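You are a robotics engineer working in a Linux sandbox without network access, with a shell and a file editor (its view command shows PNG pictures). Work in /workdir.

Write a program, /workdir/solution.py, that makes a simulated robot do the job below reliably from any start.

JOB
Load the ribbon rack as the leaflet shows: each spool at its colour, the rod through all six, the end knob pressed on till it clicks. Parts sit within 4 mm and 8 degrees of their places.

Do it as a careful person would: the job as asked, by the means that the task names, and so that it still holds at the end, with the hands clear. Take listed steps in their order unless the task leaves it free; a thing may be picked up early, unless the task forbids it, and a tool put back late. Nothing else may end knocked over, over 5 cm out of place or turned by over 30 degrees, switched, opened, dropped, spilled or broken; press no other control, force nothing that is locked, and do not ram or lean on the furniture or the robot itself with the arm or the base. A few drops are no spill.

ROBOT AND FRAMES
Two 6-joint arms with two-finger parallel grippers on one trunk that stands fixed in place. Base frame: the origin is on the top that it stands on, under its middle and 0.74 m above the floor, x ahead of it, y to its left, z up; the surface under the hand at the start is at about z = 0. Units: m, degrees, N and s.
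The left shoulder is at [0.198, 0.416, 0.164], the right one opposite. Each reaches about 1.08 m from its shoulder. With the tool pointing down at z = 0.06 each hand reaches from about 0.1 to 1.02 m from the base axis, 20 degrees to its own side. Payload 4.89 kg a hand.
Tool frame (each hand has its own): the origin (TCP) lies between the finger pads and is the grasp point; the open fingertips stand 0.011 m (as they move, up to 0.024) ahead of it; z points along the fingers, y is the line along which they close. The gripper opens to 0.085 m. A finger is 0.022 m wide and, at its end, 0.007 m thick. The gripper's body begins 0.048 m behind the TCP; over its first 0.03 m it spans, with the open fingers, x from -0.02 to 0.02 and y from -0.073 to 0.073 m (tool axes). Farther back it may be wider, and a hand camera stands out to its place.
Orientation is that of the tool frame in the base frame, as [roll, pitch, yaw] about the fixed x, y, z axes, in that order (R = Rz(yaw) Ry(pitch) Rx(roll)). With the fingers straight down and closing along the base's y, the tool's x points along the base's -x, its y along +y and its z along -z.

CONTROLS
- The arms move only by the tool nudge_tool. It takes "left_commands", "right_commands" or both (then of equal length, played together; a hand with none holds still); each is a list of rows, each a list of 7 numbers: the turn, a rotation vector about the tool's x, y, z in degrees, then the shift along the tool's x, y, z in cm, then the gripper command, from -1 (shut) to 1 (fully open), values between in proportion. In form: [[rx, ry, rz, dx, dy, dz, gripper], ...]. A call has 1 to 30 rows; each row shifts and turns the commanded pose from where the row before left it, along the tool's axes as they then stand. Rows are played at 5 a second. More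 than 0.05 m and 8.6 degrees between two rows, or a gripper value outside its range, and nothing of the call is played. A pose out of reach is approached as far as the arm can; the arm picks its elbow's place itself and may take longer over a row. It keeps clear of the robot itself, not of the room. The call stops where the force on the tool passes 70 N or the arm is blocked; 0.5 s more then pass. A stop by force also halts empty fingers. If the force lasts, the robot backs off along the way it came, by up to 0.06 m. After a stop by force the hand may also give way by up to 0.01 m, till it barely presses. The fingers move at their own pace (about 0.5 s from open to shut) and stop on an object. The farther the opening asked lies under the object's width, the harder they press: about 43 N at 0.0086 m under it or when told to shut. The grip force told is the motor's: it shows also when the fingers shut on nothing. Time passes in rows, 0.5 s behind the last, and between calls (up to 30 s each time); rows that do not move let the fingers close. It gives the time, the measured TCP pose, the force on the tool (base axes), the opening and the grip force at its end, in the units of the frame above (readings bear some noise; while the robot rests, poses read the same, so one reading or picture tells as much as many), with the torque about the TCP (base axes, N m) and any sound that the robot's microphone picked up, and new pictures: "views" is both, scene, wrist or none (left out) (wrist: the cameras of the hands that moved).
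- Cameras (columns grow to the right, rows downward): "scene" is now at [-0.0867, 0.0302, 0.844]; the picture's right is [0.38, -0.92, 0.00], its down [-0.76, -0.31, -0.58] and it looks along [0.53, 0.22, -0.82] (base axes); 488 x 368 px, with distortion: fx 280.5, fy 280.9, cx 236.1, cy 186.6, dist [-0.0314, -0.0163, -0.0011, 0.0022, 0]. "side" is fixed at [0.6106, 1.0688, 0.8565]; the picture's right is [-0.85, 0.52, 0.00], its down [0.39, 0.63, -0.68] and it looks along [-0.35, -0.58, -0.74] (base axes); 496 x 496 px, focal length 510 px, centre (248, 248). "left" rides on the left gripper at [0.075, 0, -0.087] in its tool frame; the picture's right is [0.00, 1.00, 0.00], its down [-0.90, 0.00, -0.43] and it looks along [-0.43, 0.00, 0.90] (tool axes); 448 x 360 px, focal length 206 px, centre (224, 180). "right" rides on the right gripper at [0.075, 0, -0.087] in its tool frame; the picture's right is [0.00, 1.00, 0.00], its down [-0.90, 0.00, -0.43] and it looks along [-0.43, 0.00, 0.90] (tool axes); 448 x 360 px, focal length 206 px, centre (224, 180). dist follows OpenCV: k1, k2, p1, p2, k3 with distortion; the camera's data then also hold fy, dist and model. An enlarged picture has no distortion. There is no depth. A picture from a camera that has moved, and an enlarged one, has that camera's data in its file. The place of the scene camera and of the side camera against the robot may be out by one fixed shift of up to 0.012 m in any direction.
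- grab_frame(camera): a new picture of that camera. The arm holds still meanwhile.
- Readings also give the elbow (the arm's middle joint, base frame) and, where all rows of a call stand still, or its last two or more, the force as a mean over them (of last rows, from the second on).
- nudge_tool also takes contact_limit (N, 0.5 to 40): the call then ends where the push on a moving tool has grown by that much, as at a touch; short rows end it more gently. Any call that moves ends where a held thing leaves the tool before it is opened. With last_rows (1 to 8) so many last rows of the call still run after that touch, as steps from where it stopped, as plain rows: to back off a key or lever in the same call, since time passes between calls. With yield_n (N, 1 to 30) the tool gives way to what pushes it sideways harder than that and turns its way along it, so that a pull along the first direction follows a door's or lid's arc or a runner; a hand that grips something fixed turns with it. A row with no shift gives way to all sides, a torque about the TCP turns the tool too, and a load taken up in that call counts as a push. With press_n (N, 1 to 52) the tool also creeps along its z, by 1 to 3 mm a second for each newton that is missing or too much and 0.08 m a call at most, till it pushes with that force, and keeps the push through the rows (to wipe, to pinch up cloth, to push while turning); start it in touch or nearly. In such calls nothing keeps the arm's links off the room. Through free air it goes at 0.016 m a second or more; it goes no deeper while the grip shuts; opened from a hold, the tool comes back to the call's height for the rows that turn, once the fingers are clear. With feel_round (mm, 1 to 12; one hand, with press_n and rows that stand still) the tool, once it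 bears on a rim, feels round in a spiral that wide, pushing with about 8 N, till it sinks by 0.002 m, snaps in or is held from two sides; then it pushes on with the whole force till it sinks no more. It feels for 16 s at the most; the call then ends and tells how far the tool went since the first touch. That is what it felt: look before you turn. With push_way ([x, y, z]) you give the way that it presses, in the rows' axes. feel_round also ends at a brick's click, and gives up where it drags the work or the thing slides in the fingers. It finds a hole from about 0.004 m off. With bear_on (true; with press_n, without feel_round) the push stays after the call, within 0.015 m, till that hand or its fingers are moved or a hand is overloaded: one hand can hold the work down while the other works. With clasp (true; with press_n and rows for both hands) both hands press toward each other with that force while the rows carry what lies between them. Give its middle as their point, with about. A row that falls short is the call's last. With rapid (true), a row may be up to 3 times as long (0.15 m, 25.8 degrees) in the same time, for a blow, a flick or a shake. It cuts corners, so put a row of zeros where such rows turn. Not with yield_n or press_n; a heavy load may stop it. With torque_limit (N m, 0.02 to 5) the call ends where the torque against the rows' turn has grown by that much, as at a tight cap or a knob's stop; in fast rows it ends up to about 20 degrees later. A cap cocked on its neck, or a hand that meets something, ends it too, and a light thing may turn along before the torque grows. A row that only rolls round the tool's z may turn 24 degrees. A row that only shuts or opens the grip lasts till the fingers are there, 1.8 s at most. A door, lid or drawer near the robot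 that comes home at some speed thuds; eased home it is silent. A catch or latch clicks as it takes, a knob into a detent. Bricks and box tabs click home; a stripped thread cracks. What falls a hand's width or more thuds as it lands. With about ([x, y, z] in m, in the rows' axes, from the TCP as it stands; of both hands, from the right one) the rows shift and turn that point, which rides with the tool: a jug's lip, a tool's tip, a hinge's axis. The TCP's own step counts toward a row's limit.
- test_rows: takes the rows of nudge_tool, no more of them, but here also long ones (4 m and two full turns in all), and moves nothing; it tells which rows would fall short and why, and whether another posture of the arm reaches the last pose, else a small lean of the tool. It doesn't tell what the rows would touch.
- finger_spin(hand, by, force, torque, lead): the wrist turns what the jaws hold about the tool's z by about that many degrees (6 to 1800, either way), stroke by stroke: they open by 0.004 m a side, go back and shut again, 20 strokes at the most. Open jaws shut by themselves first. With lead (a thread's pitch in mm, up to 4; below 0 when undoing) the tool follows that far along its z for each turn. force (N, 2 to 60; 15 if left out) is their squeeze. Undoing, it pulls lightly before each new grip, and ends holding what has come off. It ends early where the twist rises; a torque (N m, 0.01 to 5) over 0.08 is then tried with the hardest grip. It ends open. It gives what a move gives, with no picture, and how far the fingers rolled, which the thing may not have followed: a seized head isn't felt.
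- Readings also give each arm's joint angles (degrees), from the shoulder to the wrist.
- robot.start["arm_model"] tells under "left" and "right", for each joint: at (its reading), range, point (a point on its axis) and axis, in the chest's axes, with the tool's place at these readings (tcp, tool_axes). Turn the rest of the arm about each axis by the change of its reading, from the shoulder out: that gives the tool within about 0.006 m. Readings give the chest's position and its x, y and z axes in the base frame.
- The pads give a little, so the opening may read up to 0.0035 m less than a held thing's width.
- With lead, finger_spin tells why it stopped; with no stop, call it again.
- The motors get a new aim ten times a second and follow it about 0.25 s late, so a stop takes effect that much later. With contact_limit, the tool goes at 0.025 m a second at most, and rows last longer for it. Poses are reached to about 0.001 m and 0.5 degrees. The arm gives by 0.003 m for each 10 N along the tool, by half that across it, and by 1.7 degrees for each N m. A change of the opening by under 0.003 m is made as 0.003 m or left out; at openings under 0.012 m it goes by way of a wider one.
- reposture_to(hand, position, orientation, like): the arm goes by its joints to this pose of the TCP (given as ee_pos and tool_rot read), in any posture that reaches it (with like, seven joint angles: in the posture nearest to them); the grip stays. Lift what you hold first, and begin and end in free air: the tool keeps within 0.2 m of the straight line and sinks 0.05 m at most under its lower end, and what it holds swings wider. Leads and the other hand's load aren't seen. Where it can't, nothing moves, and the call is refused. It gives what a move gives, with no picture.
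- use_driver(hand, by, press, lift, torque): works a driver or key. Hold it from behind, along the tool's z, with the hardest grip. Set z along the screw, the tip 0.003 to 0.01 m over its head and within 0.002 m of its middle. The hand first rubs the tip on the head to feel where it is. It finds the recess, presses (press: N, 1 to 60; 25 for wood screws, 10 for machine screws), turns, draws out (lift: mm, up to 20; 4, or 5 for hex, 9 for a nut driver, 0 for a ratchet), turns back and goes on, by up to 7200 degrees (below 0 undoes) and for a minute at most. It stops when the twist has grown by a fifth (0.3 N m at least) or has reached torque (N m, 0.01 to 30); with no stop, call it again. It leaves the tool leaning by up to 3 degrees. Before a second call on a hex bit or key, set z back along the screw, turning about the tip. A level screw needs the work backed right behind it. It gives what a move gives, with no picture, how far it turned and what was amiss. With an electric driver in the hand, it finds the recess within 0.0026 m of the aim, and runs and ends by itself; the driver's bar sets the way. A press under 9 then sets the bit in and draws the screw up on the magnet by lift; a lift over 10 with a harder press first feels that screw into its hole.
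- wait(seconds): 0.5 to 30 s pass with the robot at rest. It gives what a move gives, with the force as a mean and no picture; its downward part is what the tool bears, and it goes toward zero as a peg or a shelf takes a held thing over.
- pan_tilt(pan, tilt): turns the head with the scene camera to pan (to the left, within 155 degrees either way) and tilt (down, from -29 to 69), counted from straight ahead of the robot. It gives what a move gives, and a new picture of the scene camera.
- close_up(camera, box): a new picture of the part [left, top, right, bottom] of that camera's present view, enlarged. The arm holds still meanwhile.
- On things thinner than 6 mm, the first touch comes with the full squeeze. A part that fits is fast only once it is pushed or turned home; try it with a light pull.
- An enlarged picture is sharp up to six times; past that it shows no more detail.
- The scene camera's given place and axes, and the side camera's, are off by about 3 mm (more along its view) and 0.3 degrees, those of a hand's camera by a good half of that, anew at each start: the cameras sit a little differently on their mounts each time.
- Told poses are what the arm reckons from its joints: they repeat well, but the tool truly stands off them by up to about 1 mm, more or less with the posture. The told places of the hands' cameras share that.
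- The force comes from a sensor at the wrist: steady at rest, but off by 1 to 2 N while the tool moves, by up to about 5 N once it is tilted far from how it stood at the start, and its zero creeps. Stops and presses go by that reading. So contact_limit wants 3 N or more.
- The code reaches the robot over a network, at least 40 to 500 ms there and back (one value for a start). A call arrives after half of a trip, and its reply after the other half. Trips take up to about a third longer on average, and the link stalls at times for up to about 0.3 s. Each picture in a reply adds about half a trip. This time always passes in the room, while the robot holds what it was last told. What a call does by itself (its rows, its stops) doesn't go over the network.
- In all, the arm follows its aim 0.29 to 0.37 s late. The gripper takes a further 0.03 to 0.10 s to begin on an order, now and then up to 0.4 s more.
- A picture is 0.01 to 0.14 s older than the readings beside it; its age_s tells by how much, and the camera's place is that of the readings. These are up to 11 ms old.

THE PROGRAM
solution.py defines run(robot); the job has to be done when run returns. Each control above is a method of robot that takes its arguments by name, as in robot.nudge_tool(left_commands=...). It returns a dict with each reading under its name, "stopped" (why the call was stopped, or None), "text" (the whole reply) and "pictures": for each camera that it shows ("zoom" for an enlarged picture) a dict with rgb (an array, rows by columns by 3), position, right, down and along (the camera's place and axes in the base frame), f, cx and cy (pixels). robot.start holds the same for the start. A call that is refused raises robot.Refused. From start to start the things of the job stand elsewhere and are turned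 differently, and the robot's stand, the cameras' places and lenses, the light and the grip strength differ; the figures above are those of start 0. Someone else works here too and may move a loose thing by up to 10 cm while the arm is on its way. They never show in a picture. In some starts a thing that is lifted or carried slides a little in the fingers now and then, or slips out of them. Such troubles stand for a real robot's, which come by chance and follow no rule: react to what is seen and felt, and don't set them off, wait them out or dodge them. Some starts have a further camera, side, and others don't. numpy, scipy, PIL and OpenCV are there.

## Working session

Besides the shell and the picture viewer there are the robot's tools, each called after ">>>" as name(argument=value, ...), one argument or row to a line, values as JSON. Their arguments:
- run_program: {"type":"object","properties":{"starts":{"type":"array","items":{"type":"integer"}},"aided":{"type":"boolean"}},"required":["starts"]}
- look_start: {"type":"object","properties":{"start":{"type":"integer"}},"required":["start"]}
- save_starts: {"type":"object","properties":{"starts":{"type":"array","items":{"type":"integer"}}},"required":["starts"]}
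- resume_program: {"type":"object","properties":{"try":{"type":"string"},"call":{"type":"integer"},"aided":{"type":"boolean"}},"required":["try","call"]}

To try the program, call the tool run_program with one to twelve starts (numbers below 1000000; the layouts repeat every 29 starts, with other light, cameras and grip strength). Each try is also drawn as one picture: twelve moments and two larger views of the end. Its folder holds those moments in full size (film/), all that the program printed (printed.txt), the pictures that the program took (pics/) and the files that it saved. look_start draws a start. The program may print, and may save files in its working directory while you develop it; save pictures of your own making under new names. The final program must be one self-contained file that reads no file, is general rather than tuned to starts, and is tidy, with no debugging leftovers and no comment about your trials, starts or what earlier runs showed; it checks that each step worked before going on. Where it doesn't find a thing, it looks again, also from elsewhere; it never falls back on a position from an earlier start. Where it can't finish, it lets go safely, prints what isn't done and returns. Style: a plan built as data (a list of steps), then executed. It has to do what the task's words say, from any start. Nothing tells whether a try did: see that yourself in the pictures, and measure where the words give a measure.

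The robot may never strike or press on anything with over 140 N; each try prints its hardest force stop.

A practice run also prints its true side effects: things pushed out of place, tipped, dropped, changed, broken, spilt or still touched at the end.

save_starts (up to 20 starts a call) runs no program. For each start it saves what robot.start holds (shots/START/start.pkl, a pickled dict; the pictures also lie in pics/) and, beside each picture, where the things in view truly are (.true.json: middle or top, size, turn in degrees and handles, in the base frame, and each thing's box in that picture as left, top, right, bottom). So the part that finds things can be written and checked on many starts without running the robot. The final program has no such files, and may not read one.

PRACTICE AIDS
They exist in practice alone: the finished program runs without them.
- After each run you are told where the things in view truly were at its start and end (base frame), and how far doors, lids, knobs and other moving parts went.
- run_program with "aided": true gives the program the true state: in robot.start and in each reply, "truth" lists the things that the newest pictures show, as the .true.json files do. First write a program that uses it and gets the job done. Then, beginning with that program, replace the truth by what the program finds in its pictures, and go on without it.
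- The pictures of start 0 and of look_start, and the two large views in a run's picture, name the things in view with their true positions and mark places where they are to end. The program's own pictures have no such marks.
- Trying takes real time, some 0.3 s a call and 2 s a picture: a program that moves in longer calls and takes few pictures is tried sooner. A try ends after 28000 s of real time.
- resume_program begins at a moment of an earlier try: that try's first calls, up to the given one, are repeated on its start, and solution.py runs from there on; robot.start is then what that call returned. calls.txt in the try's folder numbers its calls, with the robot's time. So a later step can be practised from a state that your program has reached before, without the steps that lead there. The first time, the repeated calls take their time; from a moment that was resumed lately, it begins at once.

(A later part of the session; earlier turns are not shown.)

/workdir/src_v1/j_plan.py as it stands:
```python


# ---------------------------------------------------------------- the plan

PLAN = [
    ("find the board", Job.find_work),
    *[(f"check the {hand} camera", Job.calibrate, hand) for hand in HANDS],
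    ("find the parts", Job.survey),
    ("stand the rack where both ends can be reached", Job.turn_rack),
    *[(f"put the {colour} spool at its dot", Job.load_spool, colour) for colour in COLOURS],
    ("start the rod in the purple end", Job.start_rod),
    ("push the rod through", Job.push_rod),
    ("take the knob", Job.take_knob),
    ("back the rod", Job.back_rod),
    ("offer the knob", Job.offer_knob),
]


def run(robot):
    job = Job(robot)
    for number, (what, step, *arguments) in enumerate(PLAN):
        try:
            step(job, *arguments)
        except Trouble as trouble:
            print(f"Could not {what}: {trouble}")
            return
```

```bash
cd /workdir && cat src/a_base.py src/d_vision.py
```

```text
"""Load the ribbon rack: six spools at their colours, the rod through them, the end knob pressed on.

The hand cameras find every part and measure it again right before it is gripped or fitted.
A model of both arms and of the table decides which hand does a step and how it is held.
Poses are 4 x 4 matrices in the base frame; lengths are in metres, angles in degrees.
"""
import collections
import contextlib
import copy
import itertools
import math
import re

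import cv2
import numpy as np
from scipy.spatial.transform import Rotation

MM = 0.001
UP = np.array([0.0, 0.0, 1.0])
HANDS = ("left", "right")
OTHER = {"left": "right", "right": "left"}
COLOURS = ("red", "orange", "yellow", "green", "blue", "purple")

# The ranges of hue, saturation and brightness (the board's grey is 1) of each tint.
TINTS = {
    "red": ((340, 370), (0.35, 2), (0.08, 9)), "orange": ((11, 29), (0.53, 2), (0.15, 9)),
    "yellow": ((40, 72), (0.33, 2), (0.15, 9)), "green": ((90, 170), (0.2, 2), (0.08, 9)),
    "blue": ((195, 243), (0.28, 2), (0.08, 9)), "purple": ((252, 320), (0.2, 2), (0.08, 9)),
    "wood": ((27, 44), (0.24, 2), (0.33, 9)), "brown": ((4, 27), (0.24, 0.76), (0.06, 1.3)),
    "paper": ((-90, 450), (-1, 0.2), (1.25, 9))}

# The work board and the leaflet that leans on it.
BOARD_DEPTH, BOARD_WIDTH, BOARD_TOP = 0.52, 0.78, 9 * MM
LEAFLET_WIDTH, LEAFLET_LENGTH, LEAFLET_SLOPE = 0.42, 0.30, 63

# The rack's frame lies on the board under the rod's middle; x runs from red to purple.
SLOT_X = {colour: (i - 2.5) * 32.2 * MM for i, colour in enumerate(COLOURS)}
DOT_Y, DOT_Z, DOT_RADIUS = -42 * MM, 11.6 * MM, 6.9 * MM
PLATE_INNER, PLATE_OUTER, PLATE_TOP, PLATE_HALF_WIDTH = 95 * MM, 107 * MM, 62 * MM, 33 * MM
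HOLE_Z, SEAT_Z, DIVIDER_TOP, RAIL_HALF_WIDTH = 44.3 * MM, 41.6 * MM, 30 * MM, 27 * MM

# Round parts have z as their axis. The knob's z points out of its bore, the rod's out of its tip.
SPOOL_RADIUS, SPOOL_HALF, RING_OUTER, RING_INNER = 28 * MM, 13 * MM, 15 * MM, 9 * MM
KNOB_RADIUS, KNOB_HALF = 11 * MM, 11 * MM
KNOB_PROFILE = np.array([(-11, 7), (-7, 11), (10, 11), (11, 10)]) * MM
ROD_RADIUS, ROD_SHAFT, ROD_LENGTH, ROD_CONE, REST_AXIS_Z = 4.75 * MM, 227 * MM, 249 * MM, 9 * MM, 21 * MM

# The width at which each part is gripped, and how far the fingers open for it.
WIDTH = {"rack": 2 * RAIL_HALF_WIDTH, "rod": 2 * ROD_RADIUS, "knob": 2 * KNOB_RADIUS,
         **dict.fromkeys(COLOURS, 2 * SPOOL_RADIUS)}
OPENING = {"rack": 76 * MM, "rod": 30 * MM, "knob": 46 * MM, **dict.fromkeys(COLOURS, 76 * MM)}

# The gripper and its camera, in the tool frame.
FULL_OPENING, FINGER_HALF = 85 * MM, 11 * MM
CAMERA_PLACE, CLEAR_SIGHT = np.array([0.075, 0.0, -0.087]), np.array([-0.2, 0.0, 0.98])


class Trouble(Exception):
    """A step did not work; the message says what was seen or felt."""


class NoRoom(Trouble):
    """No pose serves for what was to be done."""


def title(name):
    return f"{name} spool" if name in COLOURS else name


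# ---------------------------------------------------------------- geometry

def unit(v):
    return v / np.linalg.norm(v, axis=-1, keepdims=True)


def shift(x=0.0, y=0.0, z=0.0):
    pose = np.eye(4)
    pose[:3, 3] = x, y, z
    return pose


def turn(x=0.0, y=0.0, z=0.0):
    """The rotation by a rotation vector given in degrees."""
    pose = np.eye(4)
    pose[:3, :3] = Rotation.from_rotvec([x, y, z], degrees=True).as_matrix()
    return pose


def frame(origin, z, x=None):
    """The pose with this origin and z axis whose x axis lies nearest to x."""
    z = unit(np.asarray(z, float))
    x = np.eye(3)[np.argmin(np.abs(z))] if x is None else np.asarray(x, float)
    x = unit(x - z * (x @ z))
    pose = shift(*origin)
    pose[:3, :3] = np.column_stack([x, np.cross(z, x), z])
    return pose


def level(x, y, z, yaw):
    return shift(x, y, z) @ turn(z=yaw)


def downward(x, y, z, yaw=0.0, lean=0.0):
    """A tool pose that points down; a positive lean brings the camera to the upper side."""
    return level(x, y, z, yaw) @ turn(y=180 + lean)


def inverse(pose):
    return np.linalg.inv(pose)


def place(pose):
    return pose[..., :3, 3]


def axis(pose):
    return pose[..., :3, 2]


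def yaw_of(pose):
    return math.degrees(math.atan2(pose[1, 0], pose[0, 0]))


def apply(pose, points):
    return np.asarray(points) @ pose[:3, :3].T + pose[:3, 3]


def raised(pose, height):
    return shift(z=height) @ pose


def moved(pose, vector):
    return shift(*vector) @ pose


def distance(a, b):
    return float(np.linalg.norm(place(a) - place(b)))


def angle_between(a, b):
    return math.degrees(math.acos(np.clip(unit(a) @ unit(b), -1, 1)))


def rotation_between(a, b):
    """The rotation vector, in degrees and in a's axes, that turns pose a into pose b."""
    return Rotation.from_matrix(a[:3, :3].T @ b[:3, :3]).as_rotvec(degrees=True)


def straight(a, b, step=0.01, swing=5.0):
    """Evenly spaced poses from a (left out) to b."""
    rotation = rotation_between(a, b)
    count = max(1, math.ceil(distance(a, b) / step), math.ceil(np.linalg.norm(rotation) / swing))
    share = np.arange(1, count + 1)[:, None] / count
    poses = np.tile(np.eye(4), (count, 1, 1))
    poses[:, :3, :3] = a[:3, :3] @ Rotation.from_rotvec(share * rotation, degrees=True).as_matrix()
    poses[:, :3, 3] = place(a) + share * (place(b) - place(a))
    return poses


def line(first, last, count):
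    return np.linspace(first, last, count)


def circle(radius, z=0.0, count=48):
    angles = np.linspace(0, 2 * np.pi, count, endpoint=False)
    return np.column_stack([radius * np.cos(angles), radius * np.sin(angles), np.full(count, z)])


class Solid:
    """A box, or a cylinder about its own z, given by its pose and its half sizes."""

    def __init__(self, pose, half, is_round=False):
        self.pose, self.half, self.is_round = pose, np.array(half, float), is_round
        self.extent = np.abs(pose[:3, :3]) @ self.half

    def distance(self, points):
        local = np.abs((points - place(self.pose)) @ self.pose[:3, :3])
        if self.is_round:
            over = np.stack([np.hypot(local[..., 0], local[..., 1]) - self.half[0],
                             local[..., 2] - self.half[2]], -1)
        else:
            over = local - self.half
        return np.linalg.norm(np.maximum(over, 0), axis=-1) + np.minimum(over.max(-1), 0)

    def skin(self, step=0.012):
        """Points spread over the surface."""
        spans = [np.linspace(-h, h, math.ceil(2 * h / step) + 1) for h in self.half]
        if self.is_round:
            count = max(6, math.ceil(2 * np.pi * self.half[0] / step))
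            points = np.vstack([circle(self.half[0], z, count) for z in spans[2]])
        else:
            points = np.array(list(itertools.product(*spans)))
            points = points[np.isclose(np.abs(points), self.half).any(1)]
        return apply(self.pose, points)


def block(pose, xs, ys, zs):
    """The box that spans these ranges in the frame of the pose."""
    low, high = np.sort([xs, ys, zs], axis=1).T
    return Solid(pose @ shift(*(low + high) / 2), (high - low) / 2)


def drum(pose, radius, zs):
    """The cylinder about the pose's z that spans this range."""
    return Solid(pose @ shift(z=sum(zs) / 2), (radius, radius, abs(zs[1] - zs[0]) / 2), True)


def solids_of(name, pose):
    """The simple bodies that stand for a part."""
    if name in COLOURS:
        return [drum(pose, SPOOL_RADIUS, (-SPOOL_HALF, SPOOL_HALF))]
    if name == "knob":
        return [drum(pose, KNOB_RADIUS, (-KNOB_HALF, KNOB_HALF))]
    if name == "rod":
        return [drum(pose, ROD_RADIUS, (-ROD_SHAFT, 0)), drum(pose, KNOB_RADIUS, (-ROD_LENGTH, -ROD_SHAFT))]
    if name == "rest":
        posts = [block(pose, (-0.016, 0.016), (s * 0.07, s * 0.085), (0, 0.022)) for s in (-1, 1)]
        return posts + [block(pose, (-0.016, 0.016), (-0.085, 0.085), (0, 0.005))]
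    plates = [block(pose, (s * PLATE_INNER, s * PLATE_OUTER), (-PLATE_HALF_WIDTH, PLATE_HALF_WIDTH),
                    (DOT_Z, PLATE_TOP)) for s in (-1, 1)]
    return plates + [block(pose, (-0.115, 0.115), (-0.051, 0.041), (0, DOT_Z)),
                     block(pose, (-PLATE_INNER, PLATE_INNER), (-RAIL_HALF_WIDTH, RAIL_HALF_WIDTH),
                           (DOT_Z, DIVIDER_TOP))]


def room_around(balls, solids, enough=0.04):
    """For each set of balls (..., count, 4), its least distance from the solids, up to `enough`."""
    flat = balls.reshape(-1, 4)
    room = np.full(len(flat), enough)
    for solid in solids:
        low = np.flatnonzero(flat[:, 2] - flat[:, 3] < solid.pose[2, 3] + solid.extent[2] + enough)
        offset = np.abs(flat[low, :2] - solid.pose[:2, 3]) - solid.extent[:2]
        near = low[offset.max(1) - flat[low, 3] < enough]
        room[near] = np.minimum(room[near], solid.distance(flat[near, :3]) - flat[near, 3])
    return room.reshape(balls.shape[:-1]).min(-1)


def room_between(a, b):
    """The least distance between two sets of balls (..., count, 4)."""
    squares = ((a[..., :3] ** 2).sum(-1)[..., :, None] + (b[..., :3] ** 2).sum(-1)[..., None, :]
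               - 2 * a[..., :3] @ np.swapaxes(b[..., :3], -1, -2))
    return (np.sqrt(np.maximum(squares, 0)) - a[..., :, None, 3] - b[..., None, :, 3]).min((-1, -2))


def as_balls(points, radius=0.0):
    points = np.asarray(points, float)
    return np.concatenate([points, np.full(points.shape[:-1] + (1,), radius)], -1)


def balls_of(name, pose):
    return as_balls(np.vstack([solid.skin() for solid in solids_of(name, pose)]))


def carried(poses, balls):
    """Balls given in a moving frame, at each of its poses."""
    centres = balls[:, :3] @ np.swapaxes(poses[:, :3, :3], 1, 2) + poses[:, None, :3, 3]
    return np.concatenate([centres, np.broadcast_to(balls[:, 3:], centres.shape[:2] + (1,))], -1)


# ---------------------------------------------------------------- pictures

def ramp(values, low, high):
    return np.clip((values - low) / (high - low), 0, 1)


class Picture:
    """A hand camera's picture, with its greys made neutral."""

    def __init__(self, shot, mount):
        self.pose = frame(shot["position"], shot["along"], shot["right"]) @ mount
        self.focal, self.centre = shot["f"], np.array([shot["cx"], shot["cy"]]) - 0.5
        rgb = cv2.GaussianBlur(np.asarray(shot["rgb"], np.float32), (0, 0), 0.7)
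        pixels = rgb[::4, ::4].reshape(-1, 3)
        greys = pixels[(np.ptp(pixels, axis=1) < 0.2 * pixels.max(1)) & (pixels.min(1) > 60) & (pixels.max(1) < 240)]
        self.rgb = rgb / (np.median(greys, 0) if len(greys) > 200 else np.float32(128))
        self._fields = {}

    def field(self, tint):
        """How well each pixel matches the tint, from 0 to 1."""
        if tint not in self._fields:
            hue, saturation, value = cv2.split(cv2.cvtColor(self.rgb, cv2.COLOR_RGB2HSV))
            (first, last), (palest, deepest), (darkest, lightest) = TINTS[tint]
            off = np.abs((hue - (first + last) / 2 + 180) % 360 - 180) - (last - first) / 2
            self._fields[tint] = (ramp(off, 2, -2) * ramp(saturation, palest - 0.05, palest + 0.05)
                                  * ramp(saturation, deepest + 0.05, deepest - 0.05)
                                  * ramp(value, 0.8 * darkest, 1.2 * darkest)
                                  * ramp(value, 1.1 * lightest, 0.9 * lightest))
        return self._fields[tint]

    def local(self, points):
        return (points - place(self.pose)) @ self.pose[:3, :3]

    def project(self, points):
        local = self.local(points)
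        return self.centre + self.focal * local[..., :2] / np.maximum(local[..., 2:], MM)

    def shows(self, pixels, margin=0):
        return ((pixels > margin) & (pixels < np.array(self.rgb.shape[1::-1]) - 1 - margin)).all(-1)

    @staticmethod
    def sample(image, pixels):
        return cv2.remap(image, pixels.astype(np.float32), None, cv2.INTER_LINEAR)

    def outline(self, cloud, spacing=4):
        """Points along the outline of a convex cloud, with their pixels and outward normals."""
        pixels = self.project(cloud)
        corners = cv2.convexHull(pixels.astype(np.float32), returnPoints=False)[:, 0]
        corners = np.append(corners, corners[0])
        sides = np.diff(pixels[corners], axis=0)
        walked = np.append(0, np.cumsum(np.linalg.norm(sides, axis=1)))
        count = int(np.clip(walked[-1] / spacing, 16, 160))
        stops = (np.arange(count) + 0.5) / count * walked[-1]
        side = np.searchsorted(walked, stops) - 1
        share = ((stops - walked[side]) / np.diff(walked)[side])[:, None]
        points = cloud[corners[side]] * (1 - share) + cloud[corners[side + 1]] * share
        return points, self.project(points), unit(sides[side, ::-1] * [1, -1])

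    def edges(self, tint, sign, pixels, normals, reach):
        """How far along each normal the tint ends (begins, with sign -1), and how clearly."""
        width = max(2, round(reach / 2))
        steps = np.arange(-reach - width, reach + width + 1, 0.5)
        lines = pixels[:, None] + steps[:, None] * normals[:, None]
        sums = np.cumsum(self.sample(self.field(tint), lines), 1)
        span = 2 * width
        drop = sign * (2 * sums[:, span:-span - 1] - sums[:, :-2 * span - 1] - sums[:, 2 * span:-1]) / span
        where = steps[span:-span - 1] + 0.25
        best = np.argmax(drop - 0.15 * np.abs(where) / reach, 1)
        clarity = np.clip(drop[np.arange(len(best)), best], 0, 1)
        colours = self.sample(self.rgb, lines)
        slope = (np.diff(colours, axis=1) ** 2).sum(-1)[:, span:-span]
        slope = slope * (np.abs(where - where[best, None]) <= 2.5) + 1e-9
        return (slope * where).sum(1) / slope.sum(1), clarity


def fit(pictures, shapes, guess, freedom, reach=8 * MM, axes=np.eye(3), mount_freedom=(0,) * 6):
    """Move a part until its outlines lie on the edges in the pictures.

    `shapes` gives the part's outlines as (tint, sign, convex cloud) for a camera at a point of its frame.
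    `freedom` holds the spreads of three shifts and three turns along `axes`; `mount_freedom` those of the
    camera on its mount. Returns the pose, each outline's share that was found and the mount's correction.
    """
    spread = np.concatenate([np.multiply(f, [1, 1, 1] + [math.pi / 180] * 3) for f in (freedom, mount_freedom)])
    state, pose, mount = np.zeros(12), guess, np.eye(4)
    for wide in (reach, reach, reach / 2, reach / 4, MM, MM):
        rows, misses, weights, found = [], [], [], []
        for picture in map(copy.copy, pictures):
            picture.pose = picture.pose @ mount
            for tint, sign, cloud in shapes(apply(inverse(pose), place(picture.pose))):
                points, pixels, normals = picture.outline(apply(pose, cloud))
                seen = picture.shows(pixels, 3)
                if seen.mean() < 0.25:
                    continue
                local, normals = picture.local(points[seen]), normals[seen]
                scale = picture.focal / local[:, 2].mean()
                miss, clarity = picture.edges(tint, sign, pixels[seen], normals, max(2, round(wide * scale)))
                pull = np.column_stack([normals, -(normals * local[:, :2]).sum(1) / local[:, 2]])
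                pull *= picture.focal / local[:, 2:]
                push = pull @ picture.pose[:3, :3].T
                rows.append(np.hstack([push @ axes, np.cross(points[seen] - place(pose), push) @ axes,
                                       -pull, -np.cross(local, pull)]) * spread)
                misses.append(miss)
                weights.append(np.column_stack([clarity ** 2, np.full(len(miss), max(0.6, wide * scale / 3))]))
                found.append(np.sum(ramp(clarity, 0.1, 0.4) * (np.abs(miss) < max(1.5, 0.8 * MM * scale))) / len(seen))
        if not rows:
            return guess, [0.0], mount
        rows, misses, (trust, tolerance) = np.vstack(rows), np.concatenate(misses), np.vstack(weights).T
        step = np.zeros(12)
        for _ in range(6):
            weight = 0.25 * trust / (1 + ((rows @ step - misses) / tolerance) ** 2)
            step = np.linalg.solve(rows.T * weight @ rows + np.eye(12), rows.T * weight @ misses - state)
        state += step
        move, swing, slip, tip = (state * spread).reshape(4, 3)
        pose = turn(*np.degrees(axes @ swing)) @ guess
        pose[:3, 3] = place(guess) + axes @ move
        mount = shift(*slip) @ turn(*np.degrees(tip))
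    return pose, found, mount


def search(pictures, pattern, area, yaws=(0,), step=3 * MM, count=1):
    """The level poses within the area (x range, y range) at which a pattern matches best, with their scores.

    A pattern is a list of (tint, weight, points); the z of its points is their height in the base frame.
    """
    margin = math.ceil(max(np.hypot(*points[:, :2].T).max() for _, _, points in pattern) / step) + 1
    xs, ys = (low + step * np.arange(-margin, round((high - low) / step) + margin + 1) for low, high in area)
    grid = np.stack(np.meshgrid(xs, ys, indexing="ij"), -1)
    maps = []
    for tint, _, points in pattern:
        plane = np.dstack([grid, np.full(grid.shape[:2], points[0, 2])])
        layers = [picture.sample(picture.field(tint), picture.project(plane)) for picture in pictures]
        maps.append(cv2.blur(np.max(layers, 0), (2, 2)))
    rows, columns = len(xs) - 2 * margin, len(ys) - 2 * margin
    best, best_yaw = np.full((rows, columns), -9.0), np.zeros((rows, columns))
    for yaw in yaws:
        score = np.zeros((rows, columns), np.float32)
        for layer, (_, weight, points) in zip(maps, pattern):
            for i, j, _ in margin + np.round(apply(turn(z=yaw), points) / step).astype(int):
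                score += np.float32(weight / len(points)) * layer[i:i + rows, j:j + columns]
        best_yaw[score > best] = yaw
        best = np.maximum(best, score)
    matches = []
    for _ in range(count):
        i, j = np.unravel_index(np.argmax(best), best.shape)
        matches.append((level(xs[i + margin], ys[j + margin], 0, best_yaw[i, j]), best[i, j]))
        cv2.circle(best, (int(j), int(i)), round(0.025 / step), -9.0, -1)
    return matches
```

```bash
cd /workdir && cat src/i_job.py src/j_plan.py
```

```text
# ---------------------------------------------------------------- the steps of the job

class Job(Worker):
    """Each step looks at how things stand, does what is left of it and checks the result."""

    MOST_PRESS = 55.0

    def undone(self):
        """What the job still lacks, in words."""
        fitted = self.table.fitted
        lacks = [f"the {colour} spool is not in its slot" for colour in COLOURS if colour not in fitted]
        lacks += ["the rod is not through"] * int(self.table.rod_out() > 2.5 * MM)
        return lacks + ["the knob is not on"] * ("knob" not in fitted)

    # Finding things.

    def find_work(self):
        body, table = self.body, self.table
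        if table.board is not None:
            return
        body.play({hand: straight(aim, raised(aim, max(0.0, 0.4 - aim[2, 3])), 0.04) for hand, aim in body.aim.items()})
        pictures = []
        for x, y in ((0.3, 0.35), (0.34, 0.15), (0.26, 0.5)):
            for hand, side in (("right", -1), ("left", 1)):
                self.travel(hand, downward(x, side * y, 0.4))
                pictures.append(self.eyes.wide(hand))
            board = find_board(pictures)
            leaflet = None if board is None else find_leaflet(pictures, board)
            if leaflet is not None:
                table.board, table.leaflet = board, leaflet
                return
        raise Trouble("the board and its leaflet are not to be seen")

    def overviews(self):
        """Ever more pictures of the board, from straight above and then from other sides, with the area to search."""
        (front, back), _ = self.table.area(0.06)
        corners = np.array([(x, y, 0) for x in (-0.175, 0.175) for y in (-0.225, 0.225)])
        rounds = ((0, 0, 0.2, 0.06), (180, 15, 0.3, 0.06), (90, 0, 0.12, 0.15), (-90, 0, 0.4, 0.3))
        for yaw, lean, spread, margin in rounds:
            pictures = []
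            for y in (-spread, spread):
                middle = ((front + back) / 2, self.table.board[1, 3] + y, BOARD_TOP)
                with contextlib.suppress(NoRoom):
                    hand = self.face(middle + corners, 0.44, yaws=yaw + np.array([0, -25, 25]), leans=(lean,))
                    pictures.append(self.eyes.close(hand, middle + corners) if margin < 0.1 else self.eyes.wide(hand))
            if pictures:
                yield pictures, self.table.area(margin)

    def seek(self, names):
        """Look over the table until all the named parts are found."""
        table, missing = self.table, list(names)
        table.surveyed = False
        for pictures, area in self.overviews():
            for name in list(missing):
                pose = self.locate(name, pictures, area)
                if pose is not None:
                    table.loose[name] = pose
                    missing.remove(name)
            if not missing:
                return
        raise Trouble(f"the {title(missing[0])} is not to be seen")

    def calibrate(self, hand):
        """Learn how the hand's camera sits on its mount, from the rack's dots seen from all sides."""
        if hand in self.eyes.checked:
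            return
        self.inspect("rack", 0.26, hands=[hand])
        rack = self.table.pose("rack")
        dots, pictures = key_points("rack", rack), []
        options = self.planner.views(hand, dots.mean(0), 0.24, range(0, 360, 15), (0, -25, 25))
        for yaw in (-135, -45, 45, 135):
            wanted = downward(0, 0, 0, yaw)
            pose, = self.planner.cheapest([(cost + np.linalg.norm(rotation_between(pose, wanted)) / 25, pose)
                                           for cost, pose in options], "look at the rack")
            self.travel(hand, pose)
            pictures.append(self.eyes.close(hand, dots))
        rack, found, mount = fit(pictures, shapes_of("rack"), rack, (0.01, 0.01, 0.5 * MM, 0, 0, 3), 6 * MM,
                                 mount_freedom=(2 * MM,) * 3 + (0.2,) * 3)
        if np.mean(found) < 0.7:
            raise Trouble("the views of the rack do not agree")
        self.table.loose["rack"], self.eyes.mount[hand] = rack, mount
        self.eyes.checked.add(hand)

    def find_rack(self):
        self.seek(["rack"])

    def find_parts(self):
        """See what is in the rack and find every other part."""
        table = self.table
        self.review_slots()
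        if "rest" in table.loose and "rod" not in table.loose and "knob" not in table.fitted:
            self.review_rod()
        missing = [name for name in ("rod", "knob", *COLOURS) if name not in table.fitted]
        if missing:
            self.seek(missing)
        if "rest" not in table.loose:
            rod = table.pose("rod")
            x, y, _ = place(rod @ shift(z=-ROD_LENGTH / 2))
            table.loose["rest"] = frame((x, y, BOARD_TOP), UP, np.cross(axis(rod), UP))
        table.surveyed = True

    def review_slots(self):
        """See from above which spools sit in their slots."""
        table = self.table
        rack = table.pose("rack")
        points = np.vstack([key_points("rack", rack)] + [key_points(name, rack @ seat(name)) for name in COLOURS])
        picture = self.look(points, 0.27, dislike=above(apply(rack, [0, -0.03, 0])))
        self.refit_rack([picture])
        rack = table.pose("rack")
        for colour in COLOURS:
            pose, found, _ = fit([picture], shapes_of(colour, 1), rack @ seat(colour),
                                 (2 * MM, 2 * MM, MM, 0, 3, 3), 5 * MM, rack[:3, :3])
            if found[0] > 0.4 and distance(pose, rack @ seat(colour)) < 4.5 * MM:
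                table.fitted[colour] = seat(colour)
                table.loose.pop(colour, None)
            elif "rod" not in table.fitted:
                table.fitted.pop(colour, None)

    def review_rod(self, other_stays=False):
        """See with the right hand's camera whether the rod is in the rack, and how far."""
        table = self.table
        rack, out = table.pose("rack"), min(table.rod_out(), 0.15)
        head = rack @ ROD_HOME @ shift(z=-out) @ ROD_HEAD
        picture = self.look(np.vstack([key_points("knob", head @ shift(z=-0.02)), key_points("rack", rack)[2:]]), 0.24,
                            hands=["right"], other_stays=other_stays,
                            dislike=above(apply(rack, [PLATE_OUTER + 0.02, -0.03, 0])))
        self.refit_rack([picture])
        rack = table.pose("rack")
        guesses = [rack @ ROD_HOME @ shift(z=-z) for z in np.arange(0, out + 0.03, 0.01)]
        rod = find_on_axis("rod", [picture], guesses, rack)
        if rod is None:
            table.fitted.pop("rod", None)
        else:
            table.fitted["rod"] = inverse(rack) @ rod
            table.loose.pop("rod", None)

    # The rack and the spools.

    def turn_rack(self):
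        """Stand the empty rack across the board, its purple end to the right, where both ends can be reached."""
        for _ in range(4):
            move = None if self.table.fitted else self.planner.rack_move()
            if move is None:
                return
            hand, grip, goal = move
            if self.take(hand, "rack", grip):
                self.rise(hand, 0.02)
                self.set_down(hand, goal)
            self.inspect("rack")
        raise Trouble("the rack does not come to stand where both its ends can be reached")

    def pick_up(self, name, ways):
        """Take a spool or the knob in a way that leads to its place; while there is none, set it on its rim."""
        for _ in range(6):
            options = ways()
            if options:
                hand, grip = self.planner.cheapest(options, f"take the {title(name)}")
                if self.take(hand, name, grip):
                    self.rise(hand, 0.03)
                    return hand
            else:
                hand, grip, stand = self.planner.standing_up(name)
                if self.take(hand, name, grip):
                    self.rise(hand, 0.035)
                    self.set_down(hand, stand)
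        raise Trouble(f"the {title(name)} does not stay in place")

    def load_spool(self, colour):
        """Stand the spool on its rim, take it from above and lower it into the slot at its dot."""
        body, table = self.body, self.table
        if colour in table.fitted:
            return
        hand = self.pick_up(colour, lambda: self.planner.seatings(colour))
        if not any(self.lower_spool(hand, colour) for _ in range(4)):
            raise Trouble(f"the {colour} spool does not go down into its slot")
        self.release(hand, 0.068)
        table.fitted[colour] = seat(colour)
        body.slide(hand, raised(body.aim[hand], 0.03), 0.01)
        self.rise(hand, 0.05)

    def lower_spool(self, hand, colour):
        """Measure the held spool and the rack in one picture and lower the spool. Returns whether it is seated."""
        body, table = self.body, self.table
        over = self.planner.over_slot(colour, table.pose("rack"))
        self.travel(hand, raised(over, 0.074), [over])
        tool, dots = body.pose(hand), key_points("rack", table.pose("rack"))
        near = dots[np.argsort(np.linalg.norm(dots - place(tool @ shift(0.045)), axis=1))[:4]]
        picture = self.eyes.close(hand, np.vstack([near, key_points(colour, tool @ body.held[hand][1])]), 8 * MM)
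        self.refit_held(hand, picture)
        if self.refit_rack([picture], 2) > 5 * MM:
            return False
        rack, (_, held) = table.pose("rack"), body.held[hand]
        goal = with_part_at(frame(place(rack @ seat(colour)), over[:3, 0] @ rack[:3, 0] * rack[:3, 0]),
                            frame(place(held), axis(held) * axis(held)[0]))
        clear_of_plate = moved(goal, 1.5 * MM * goal[:3, 0] * (colour in ("red", "purple")))
        self.approach(hand, raised(clear_of_plate, 0.06))
        if not body.feel(hand, raised(clear_of_plate, 0.021), 4.0):
            self.settle(hand, raised(goal, 0.021))
            body.feel(hand, raised(body.aim[hand], -0.026), 4.0, 2.5 * MM)
        if self.way_to(hand, goal, -UP) < 3 * MM:
            return True
        body.slide(hand, raised(body.aim[hand], 0.06), 0.015)
        return False

    def check_spools(self):
        if "rod" not in self.table.fitted:
            self.review_slots()
        for colour in COLOURS:
            if colour not in self.table.fitted:
                raise Trouble(f"the {colour} spool does not sit in its slot")

    # The rod.

    def start_rod(self):
        """Take the rod by its shaft and slide its first half in from the purple end."""
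        table, planner = self.table, self.planner
        if "rod" in table.fitted:
            return
        heading = yaw_of(frame((0, 0, 0), UP, axis(table.pose("rod"))))
        self.inspect("rod", 0.24, hands=["right"], yaws=heading + np.array([-110, -90, -70, 70, 90, 110]))
        rod, rack = table.pose("rod"), table.pose("rack")
        costs = [(planner.cost("right", [planner.rod_grip(rod, sign), *planner.threading(rack, sign)],
                               [OPENING["rod"]], ["rod"]).sum(), sign) for sign in (1, -1)]
        sign, = planner.cheapest(costs, "take the rod")
        self.take("right", "rod", planner.rod_grip(rod, sign), look=False)
        self.rise("right", 0.03)
        if not any(self.insert_rod(sign, drop) for drop in (0.5 * MM, 2 * MM, -MM)):
            raise Trouble("the rod does not slide in")
        table.fitted["rod"] = inverse(table.pose("rack")) @ self.release("right", OPENING["rod"])
        self.way_out.clear()
        self.rise("right", 0.05)

    def insert_rod(self, sign, drop):
        """Slide the held rod in, this much under the holes' middle. Returns whether it went in."""
        body = self.body
        self.line_up_rod(sign)
        self.brace_rack()
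        rack, (_, held) = self.table.pose("rack"), body.held["right"]
        before = with_part_at(raised(rack @ on_rod_axis(PLATE_OUTER + 4 * MM), -drop), held)
        inside = moved(before, -(Planner.ROD_FIRST_DEPTH + 4 * MM) * rack[:3, 0])
        self.way_out["right"] = moved(before, 0.016 * rack[:3, 0])
        if not body.feel("right", before, self.TOUCH):
            self.settle("right", before, 0.6 * MM, place(held))
            body.feel("right", moved(body.aim["right"], place(inside) - place(before)), 8.0)
        if self.way_to("right", inside, -rack[:3, 0]) < 0.02:
            return True
        body.slide("right", self.way_out["right"], 8 * MM)
        self.way_out.clear()
        self.unbrace_rack()
        return False

    def line_up_rod(self, sign):
        """Hold the rod before the purple plate and measure it against the rack with the other hand's camera."""
        body, table = self.body, self.table
        rack = table.pose("rack")
        before, inside = self.planner.threading(rack, sign)
        self.travel("right", raised(before, 0.03), [before, inside])
        self.approach("right", before)
        tool = body.pose("right")
        rod = tool @ body.held["right"][1]
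        shaft = apply(rod, line((0, 0, -0.13), (0, 0, 0), 8))
        wood = solids_of("rest", table.pose("rest")) + solids_of("rack", rack)

        def dislike(camera):
            sight = unit(shaft - camera)
            behind = as_balls(line(shaft + 0.01 * sight, shaft + 0.08 * sight, 8).reshape(-1, 3))
            return 3 * np.abs(sight @ axis(rod)).mean() + 2 * (room_around(behind, wood) < 0.012)

        pictures = [self.look(np.vstack([shaft, key_points("rack", rack)[2:]]), 0.22, hands=["left"], other_stays=True,
                              dislike=dislike, yaws=range(0, 360, 15), leans=leans)
                    for leans in ((0, 12), (-25, -35, 50, 60))]
        self.refit_rack(pictures, 4)
        rod, found, _ = fit(pictures, lambda _: [("wood", 1, rod_end(0.13)), ("wood", 1, rod_end(0.02))], rod,
                            (5 * MM, 3 * MM, 8 * MM, 0.7, 3, 0), 0.012, frame(place(rod), axis(rod), UP)[:3, :3])
        if np.mean(found) < 0.5:
            raise Trouble("the rod does not lie in the fingers as it was taken")
        body.hold("right", "rod", inverse(tool) @ rod)

    def brace_rack(self):
        """Set the left fingers behind the red plate, on both sides of its hole, unless they are there."""
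        rack = self.table.pose("rack")
        brace, clear = (moved(self.planner.brace(rack), -gap * rack[:3, 0]) for gap in (1.5 * MM, 9.5 * MM))
        if distance(self.body.aim["left"], brace) > 8 * MM:
            self.body.set_opening("left", OPENING["rod"])
            self.travel("left", raised(clear, Planner.HOVER), [clear], other_stays=True)
            self.approach("left", clear)
            self.body.feel("left", brace, self.TOUCH, 2 * MM)

    def unbrace_rack(self):
        self.body.slide("left", moved(self.body.aim["left"], -8 * MM * self.table.pose("rack")[:3, 0]), 4 * MM)
        self.rise("left", Planner.HOVER)

    def push_rod(self):
        """Take the rod by its head and push it on, held level, until the head lies on the purple plate."""
        body, table = self.body, self.table
        if table.rod_out() < 2.5 * MM:
            return
        self.brace_rack()
        self.review_rod(other_stays=True)
        rack, grip = table.pose("rack"), self.planner.head_grip(table.pose("rod"))
        body.set_opening("right", OPENING["knob"])
        self.travel("right", raised(grip, 0.05), [grip], other_stays=True)
        self.approach("right", grip)
        self.settle("right", grip, 0.6 * MM)
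        self.shut("right", "knob")
        inward = -rack[:3, 0]
        home, aim = (moved(pose, table.rod_out() * inward) for pose in (body.pose("right"), body.aim["right"]))
        for aside, drop in ((0, 0.5), (0, 1.5), (0, -1), (1, 0.5), (-1, 0.5), (0, 2.5)):
            goal = moved(aim, rack[:3, :3] @ [-4 * MM, aside * MM, -drop * MM])
            body.feel("right", goal, 12.0)
            out = self.way_to("right", home, inward)
            table.fitted["rod"] = ROD_HOME @ shift(z=-max(out, 0))
            if out < 1.5 * MM:
                break
            body.slide("right", moved(goal, -(out + 0.012) * inward), 5 * MM)
        body.set_opening("right", OPENING["knob"])
        self.unbrace_rack()
        self.rise("right", Planner.HOVER)
        self.review_rod()
        if table.rod_out() > 2.5 * MM:
            raise Trouble("the rod's head does not lie on the purple plate")

    # The knob.

    def fit_knob(self):
        """Press the knob onto the rod's tip, with the right fingers behind the rod's head, until it clicks."""
        body, table = self.body, self.table
        if "knob" in table.fitted:
            return
        self.pick_up("knob", self.planner.knob_grips)
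        self.back_rod()
        if not any(self.offer_knob(drop) and self.press_knob() for drop in (0, 1.5 * MM, -1.5 * MM)):
            raise Trouble("the knob does not click")
        self.release("left", OPENING["knob"])
        body.expect_free("left", body.play({hand: straight(body.aim[hand], self.way_out.pop(hand)) for hand in HANDS}))
        for hand in HANDS:
            self.rise(hand, Planner.HOVER)

    def back_rod(self):
        """Set the shut right fingers behind the rod's head."""
        body, table = self.body, self.table
        body.set_opening("right", OPENING["rod"])
        self.review_rod()
        if table.rod_out() > 4 * MM:
            raise Trouble("the rod has slid back")
        rack, end = table.pose("rack"), place(ROD_HOME)[0] + ROD_LENGTH
        behind = self.planner.backstop(rack, end + 0.012)
        body.set_opening("right", 0.0)
        self.travel("right", raised(behind, Planner.HOVER), [behind])
        self.approach("right", behind)
        self.way_out["right"] = behind
        body.feel("right", self.planner.backstop(rack, end + 0.5 * MM), self.TOUCH, 2 * MM)

    def offer_knob(self, drop):
        """Slide the knob onto the rod's tip, this much under the hole's middle. Returns whether it went on."""
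        body, table = self.body, self.table
        if "left" in self.way_out:
            body.slide("left", self.way_out.pop("left"), 5 * MM)
        dots = key_points("rack", table.pose("rack"))[:4]
        self.refit_rack([self.look(dots, 0.24, hands=["left"], other_stays=True)])
        knob = raised(table.pose("rack") @ KNOB_HOME, -drop)
        far = with_part_at(knob @ shift(z=-0.03), body.held["left"][1])
        self.travel("left", raised(far, 0.03), [far], other_stays=True)
        self.refit_held("left", self.eyes.close("left", key_points("knob", body.pose("left") @ body.held["left"][1])))
        held = body.held["left"][1]
        far, near, home = (with_part_at(knob @ shift(z=-gap), held) for gap in (0.03, 0.018, 0))
        self.approach("left", far)
        self.way_out["left"] = far
        self.approach("left", near)
        self.settle("left", near, 0.4 * MM, place(held))
        body.feel("left", moved(body.aim["left"], place(home) - place(near)), 4.0, 2 * MM)
        return self.way_to("left", home, axis(knob)) < 7 * MM

    def press_knob(self):
        """Move the hands toward each other, ever harder, and then ease off. Returns whether the knob clicked."""
        body, along = self.body, self.table.pose("rack")[:3, 0]
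        eased, unloaded = dict(body.aim), body.force("left")
        body.clicked = False
        for _ in range(25):
            stopped = body.play({hand: [moved(body.aim[hand], step * along)]
                                 for hand, step in (("left", 1.2 * MM), ("right", -0.8 * MM))})
            if body.clicked or stopped or (unloaded - body.force("left")) @ along > self.MOST_PRESS:
                break
        body.play({hand: straight(body.aim[hand], eased[hand], 3 * MM) for hand in HANDS})
        if body.clicked:
            self.table.fitted["knob"] = KNOB_HOME
        return body.clicked

    def check_knob(self):
        """See that the knob sits on the rod, against the red plate."""
        table = self.table
        rack = table.pose("rack")
        picture = self.look(np.vstack([key_points("knob", rack @ KNOB_HOME), key_points("rack", rack)[:4]]), 0.22,
                            dislike=above(apply(rack, [-PLATE_OUTER - 0.02, -0.03, 0])))
        self.refit_rack([picture])
        rack = table.pose("rack")
        knob = find_on_axis("knob", [picture], [rack @ KNOB_HOME], rack)
        if knob is None or distance(knob, rack @ KNOB_HOME) > 4 * MM:
            table.fitted.pop("knob")
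            raise Trouble("the knob does not sit against the red plate")


# ---------------------------------------------------------------- the plan

Step = collections.namedtuple("Step", "what action arguments", defaults=[()])

PLAN = [
    Step("find the board", Job.find_work),
    Step("find the rack", Job.find_rack),
    *[Step(f"check the {hand} camera", Job.calibrate, [hand]) for hand in HANDS],
    Step("find the parts", Job.find_parts),
    Step("stand the rack where both ends can be reached", Job.turn_rack),
    *[Step(f"put the {colour} spool at its dot", Job.load_spool, [colour]) for colour in COLOURS],
    Step("check the six spools", Job.check_spools),
    Step("start the rod in the purple end", Job.start_rod),
    Step("push the rod through", Job.push_rod),
    Step("press the knob on at the red end", Job.fit_knob),
    Step("check the knob", Job.check_knob),
    Step("take the hands clear", Job.withdraw),
]
RETREAT = [Step("let go", Job.let_go), Step("take the hands clear", Job.withdraw)]
ATTEMPTS = 4


def run(robot):
    """Work through the plan. After a trouble, retreat and go through it again: finished steps pass at once."""
    job, steps = Job(robot), collections.deque(PLAN)
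    failures = collections.Counter()
    while steps:
        step = steps.popleft()
        try:
            step.action(job, *step.arguments)
        except Trouble as trouble:
            print(f"Could not {step.what}: {trouble}.")
            failures[step.what] += 1
            if max(failures.values()) < ATTEMPTS:
                steps = collections.deque(RETREAT + PLAN)
            elif failures[step.what] == ATTEMPTS:
                steps = collections.deque(RETREAT)
    undone = job.undone()
    print("Not done: " + "; ".join(undone) + "." if undone else "The rack is loaded and the knob has clicked.")
```

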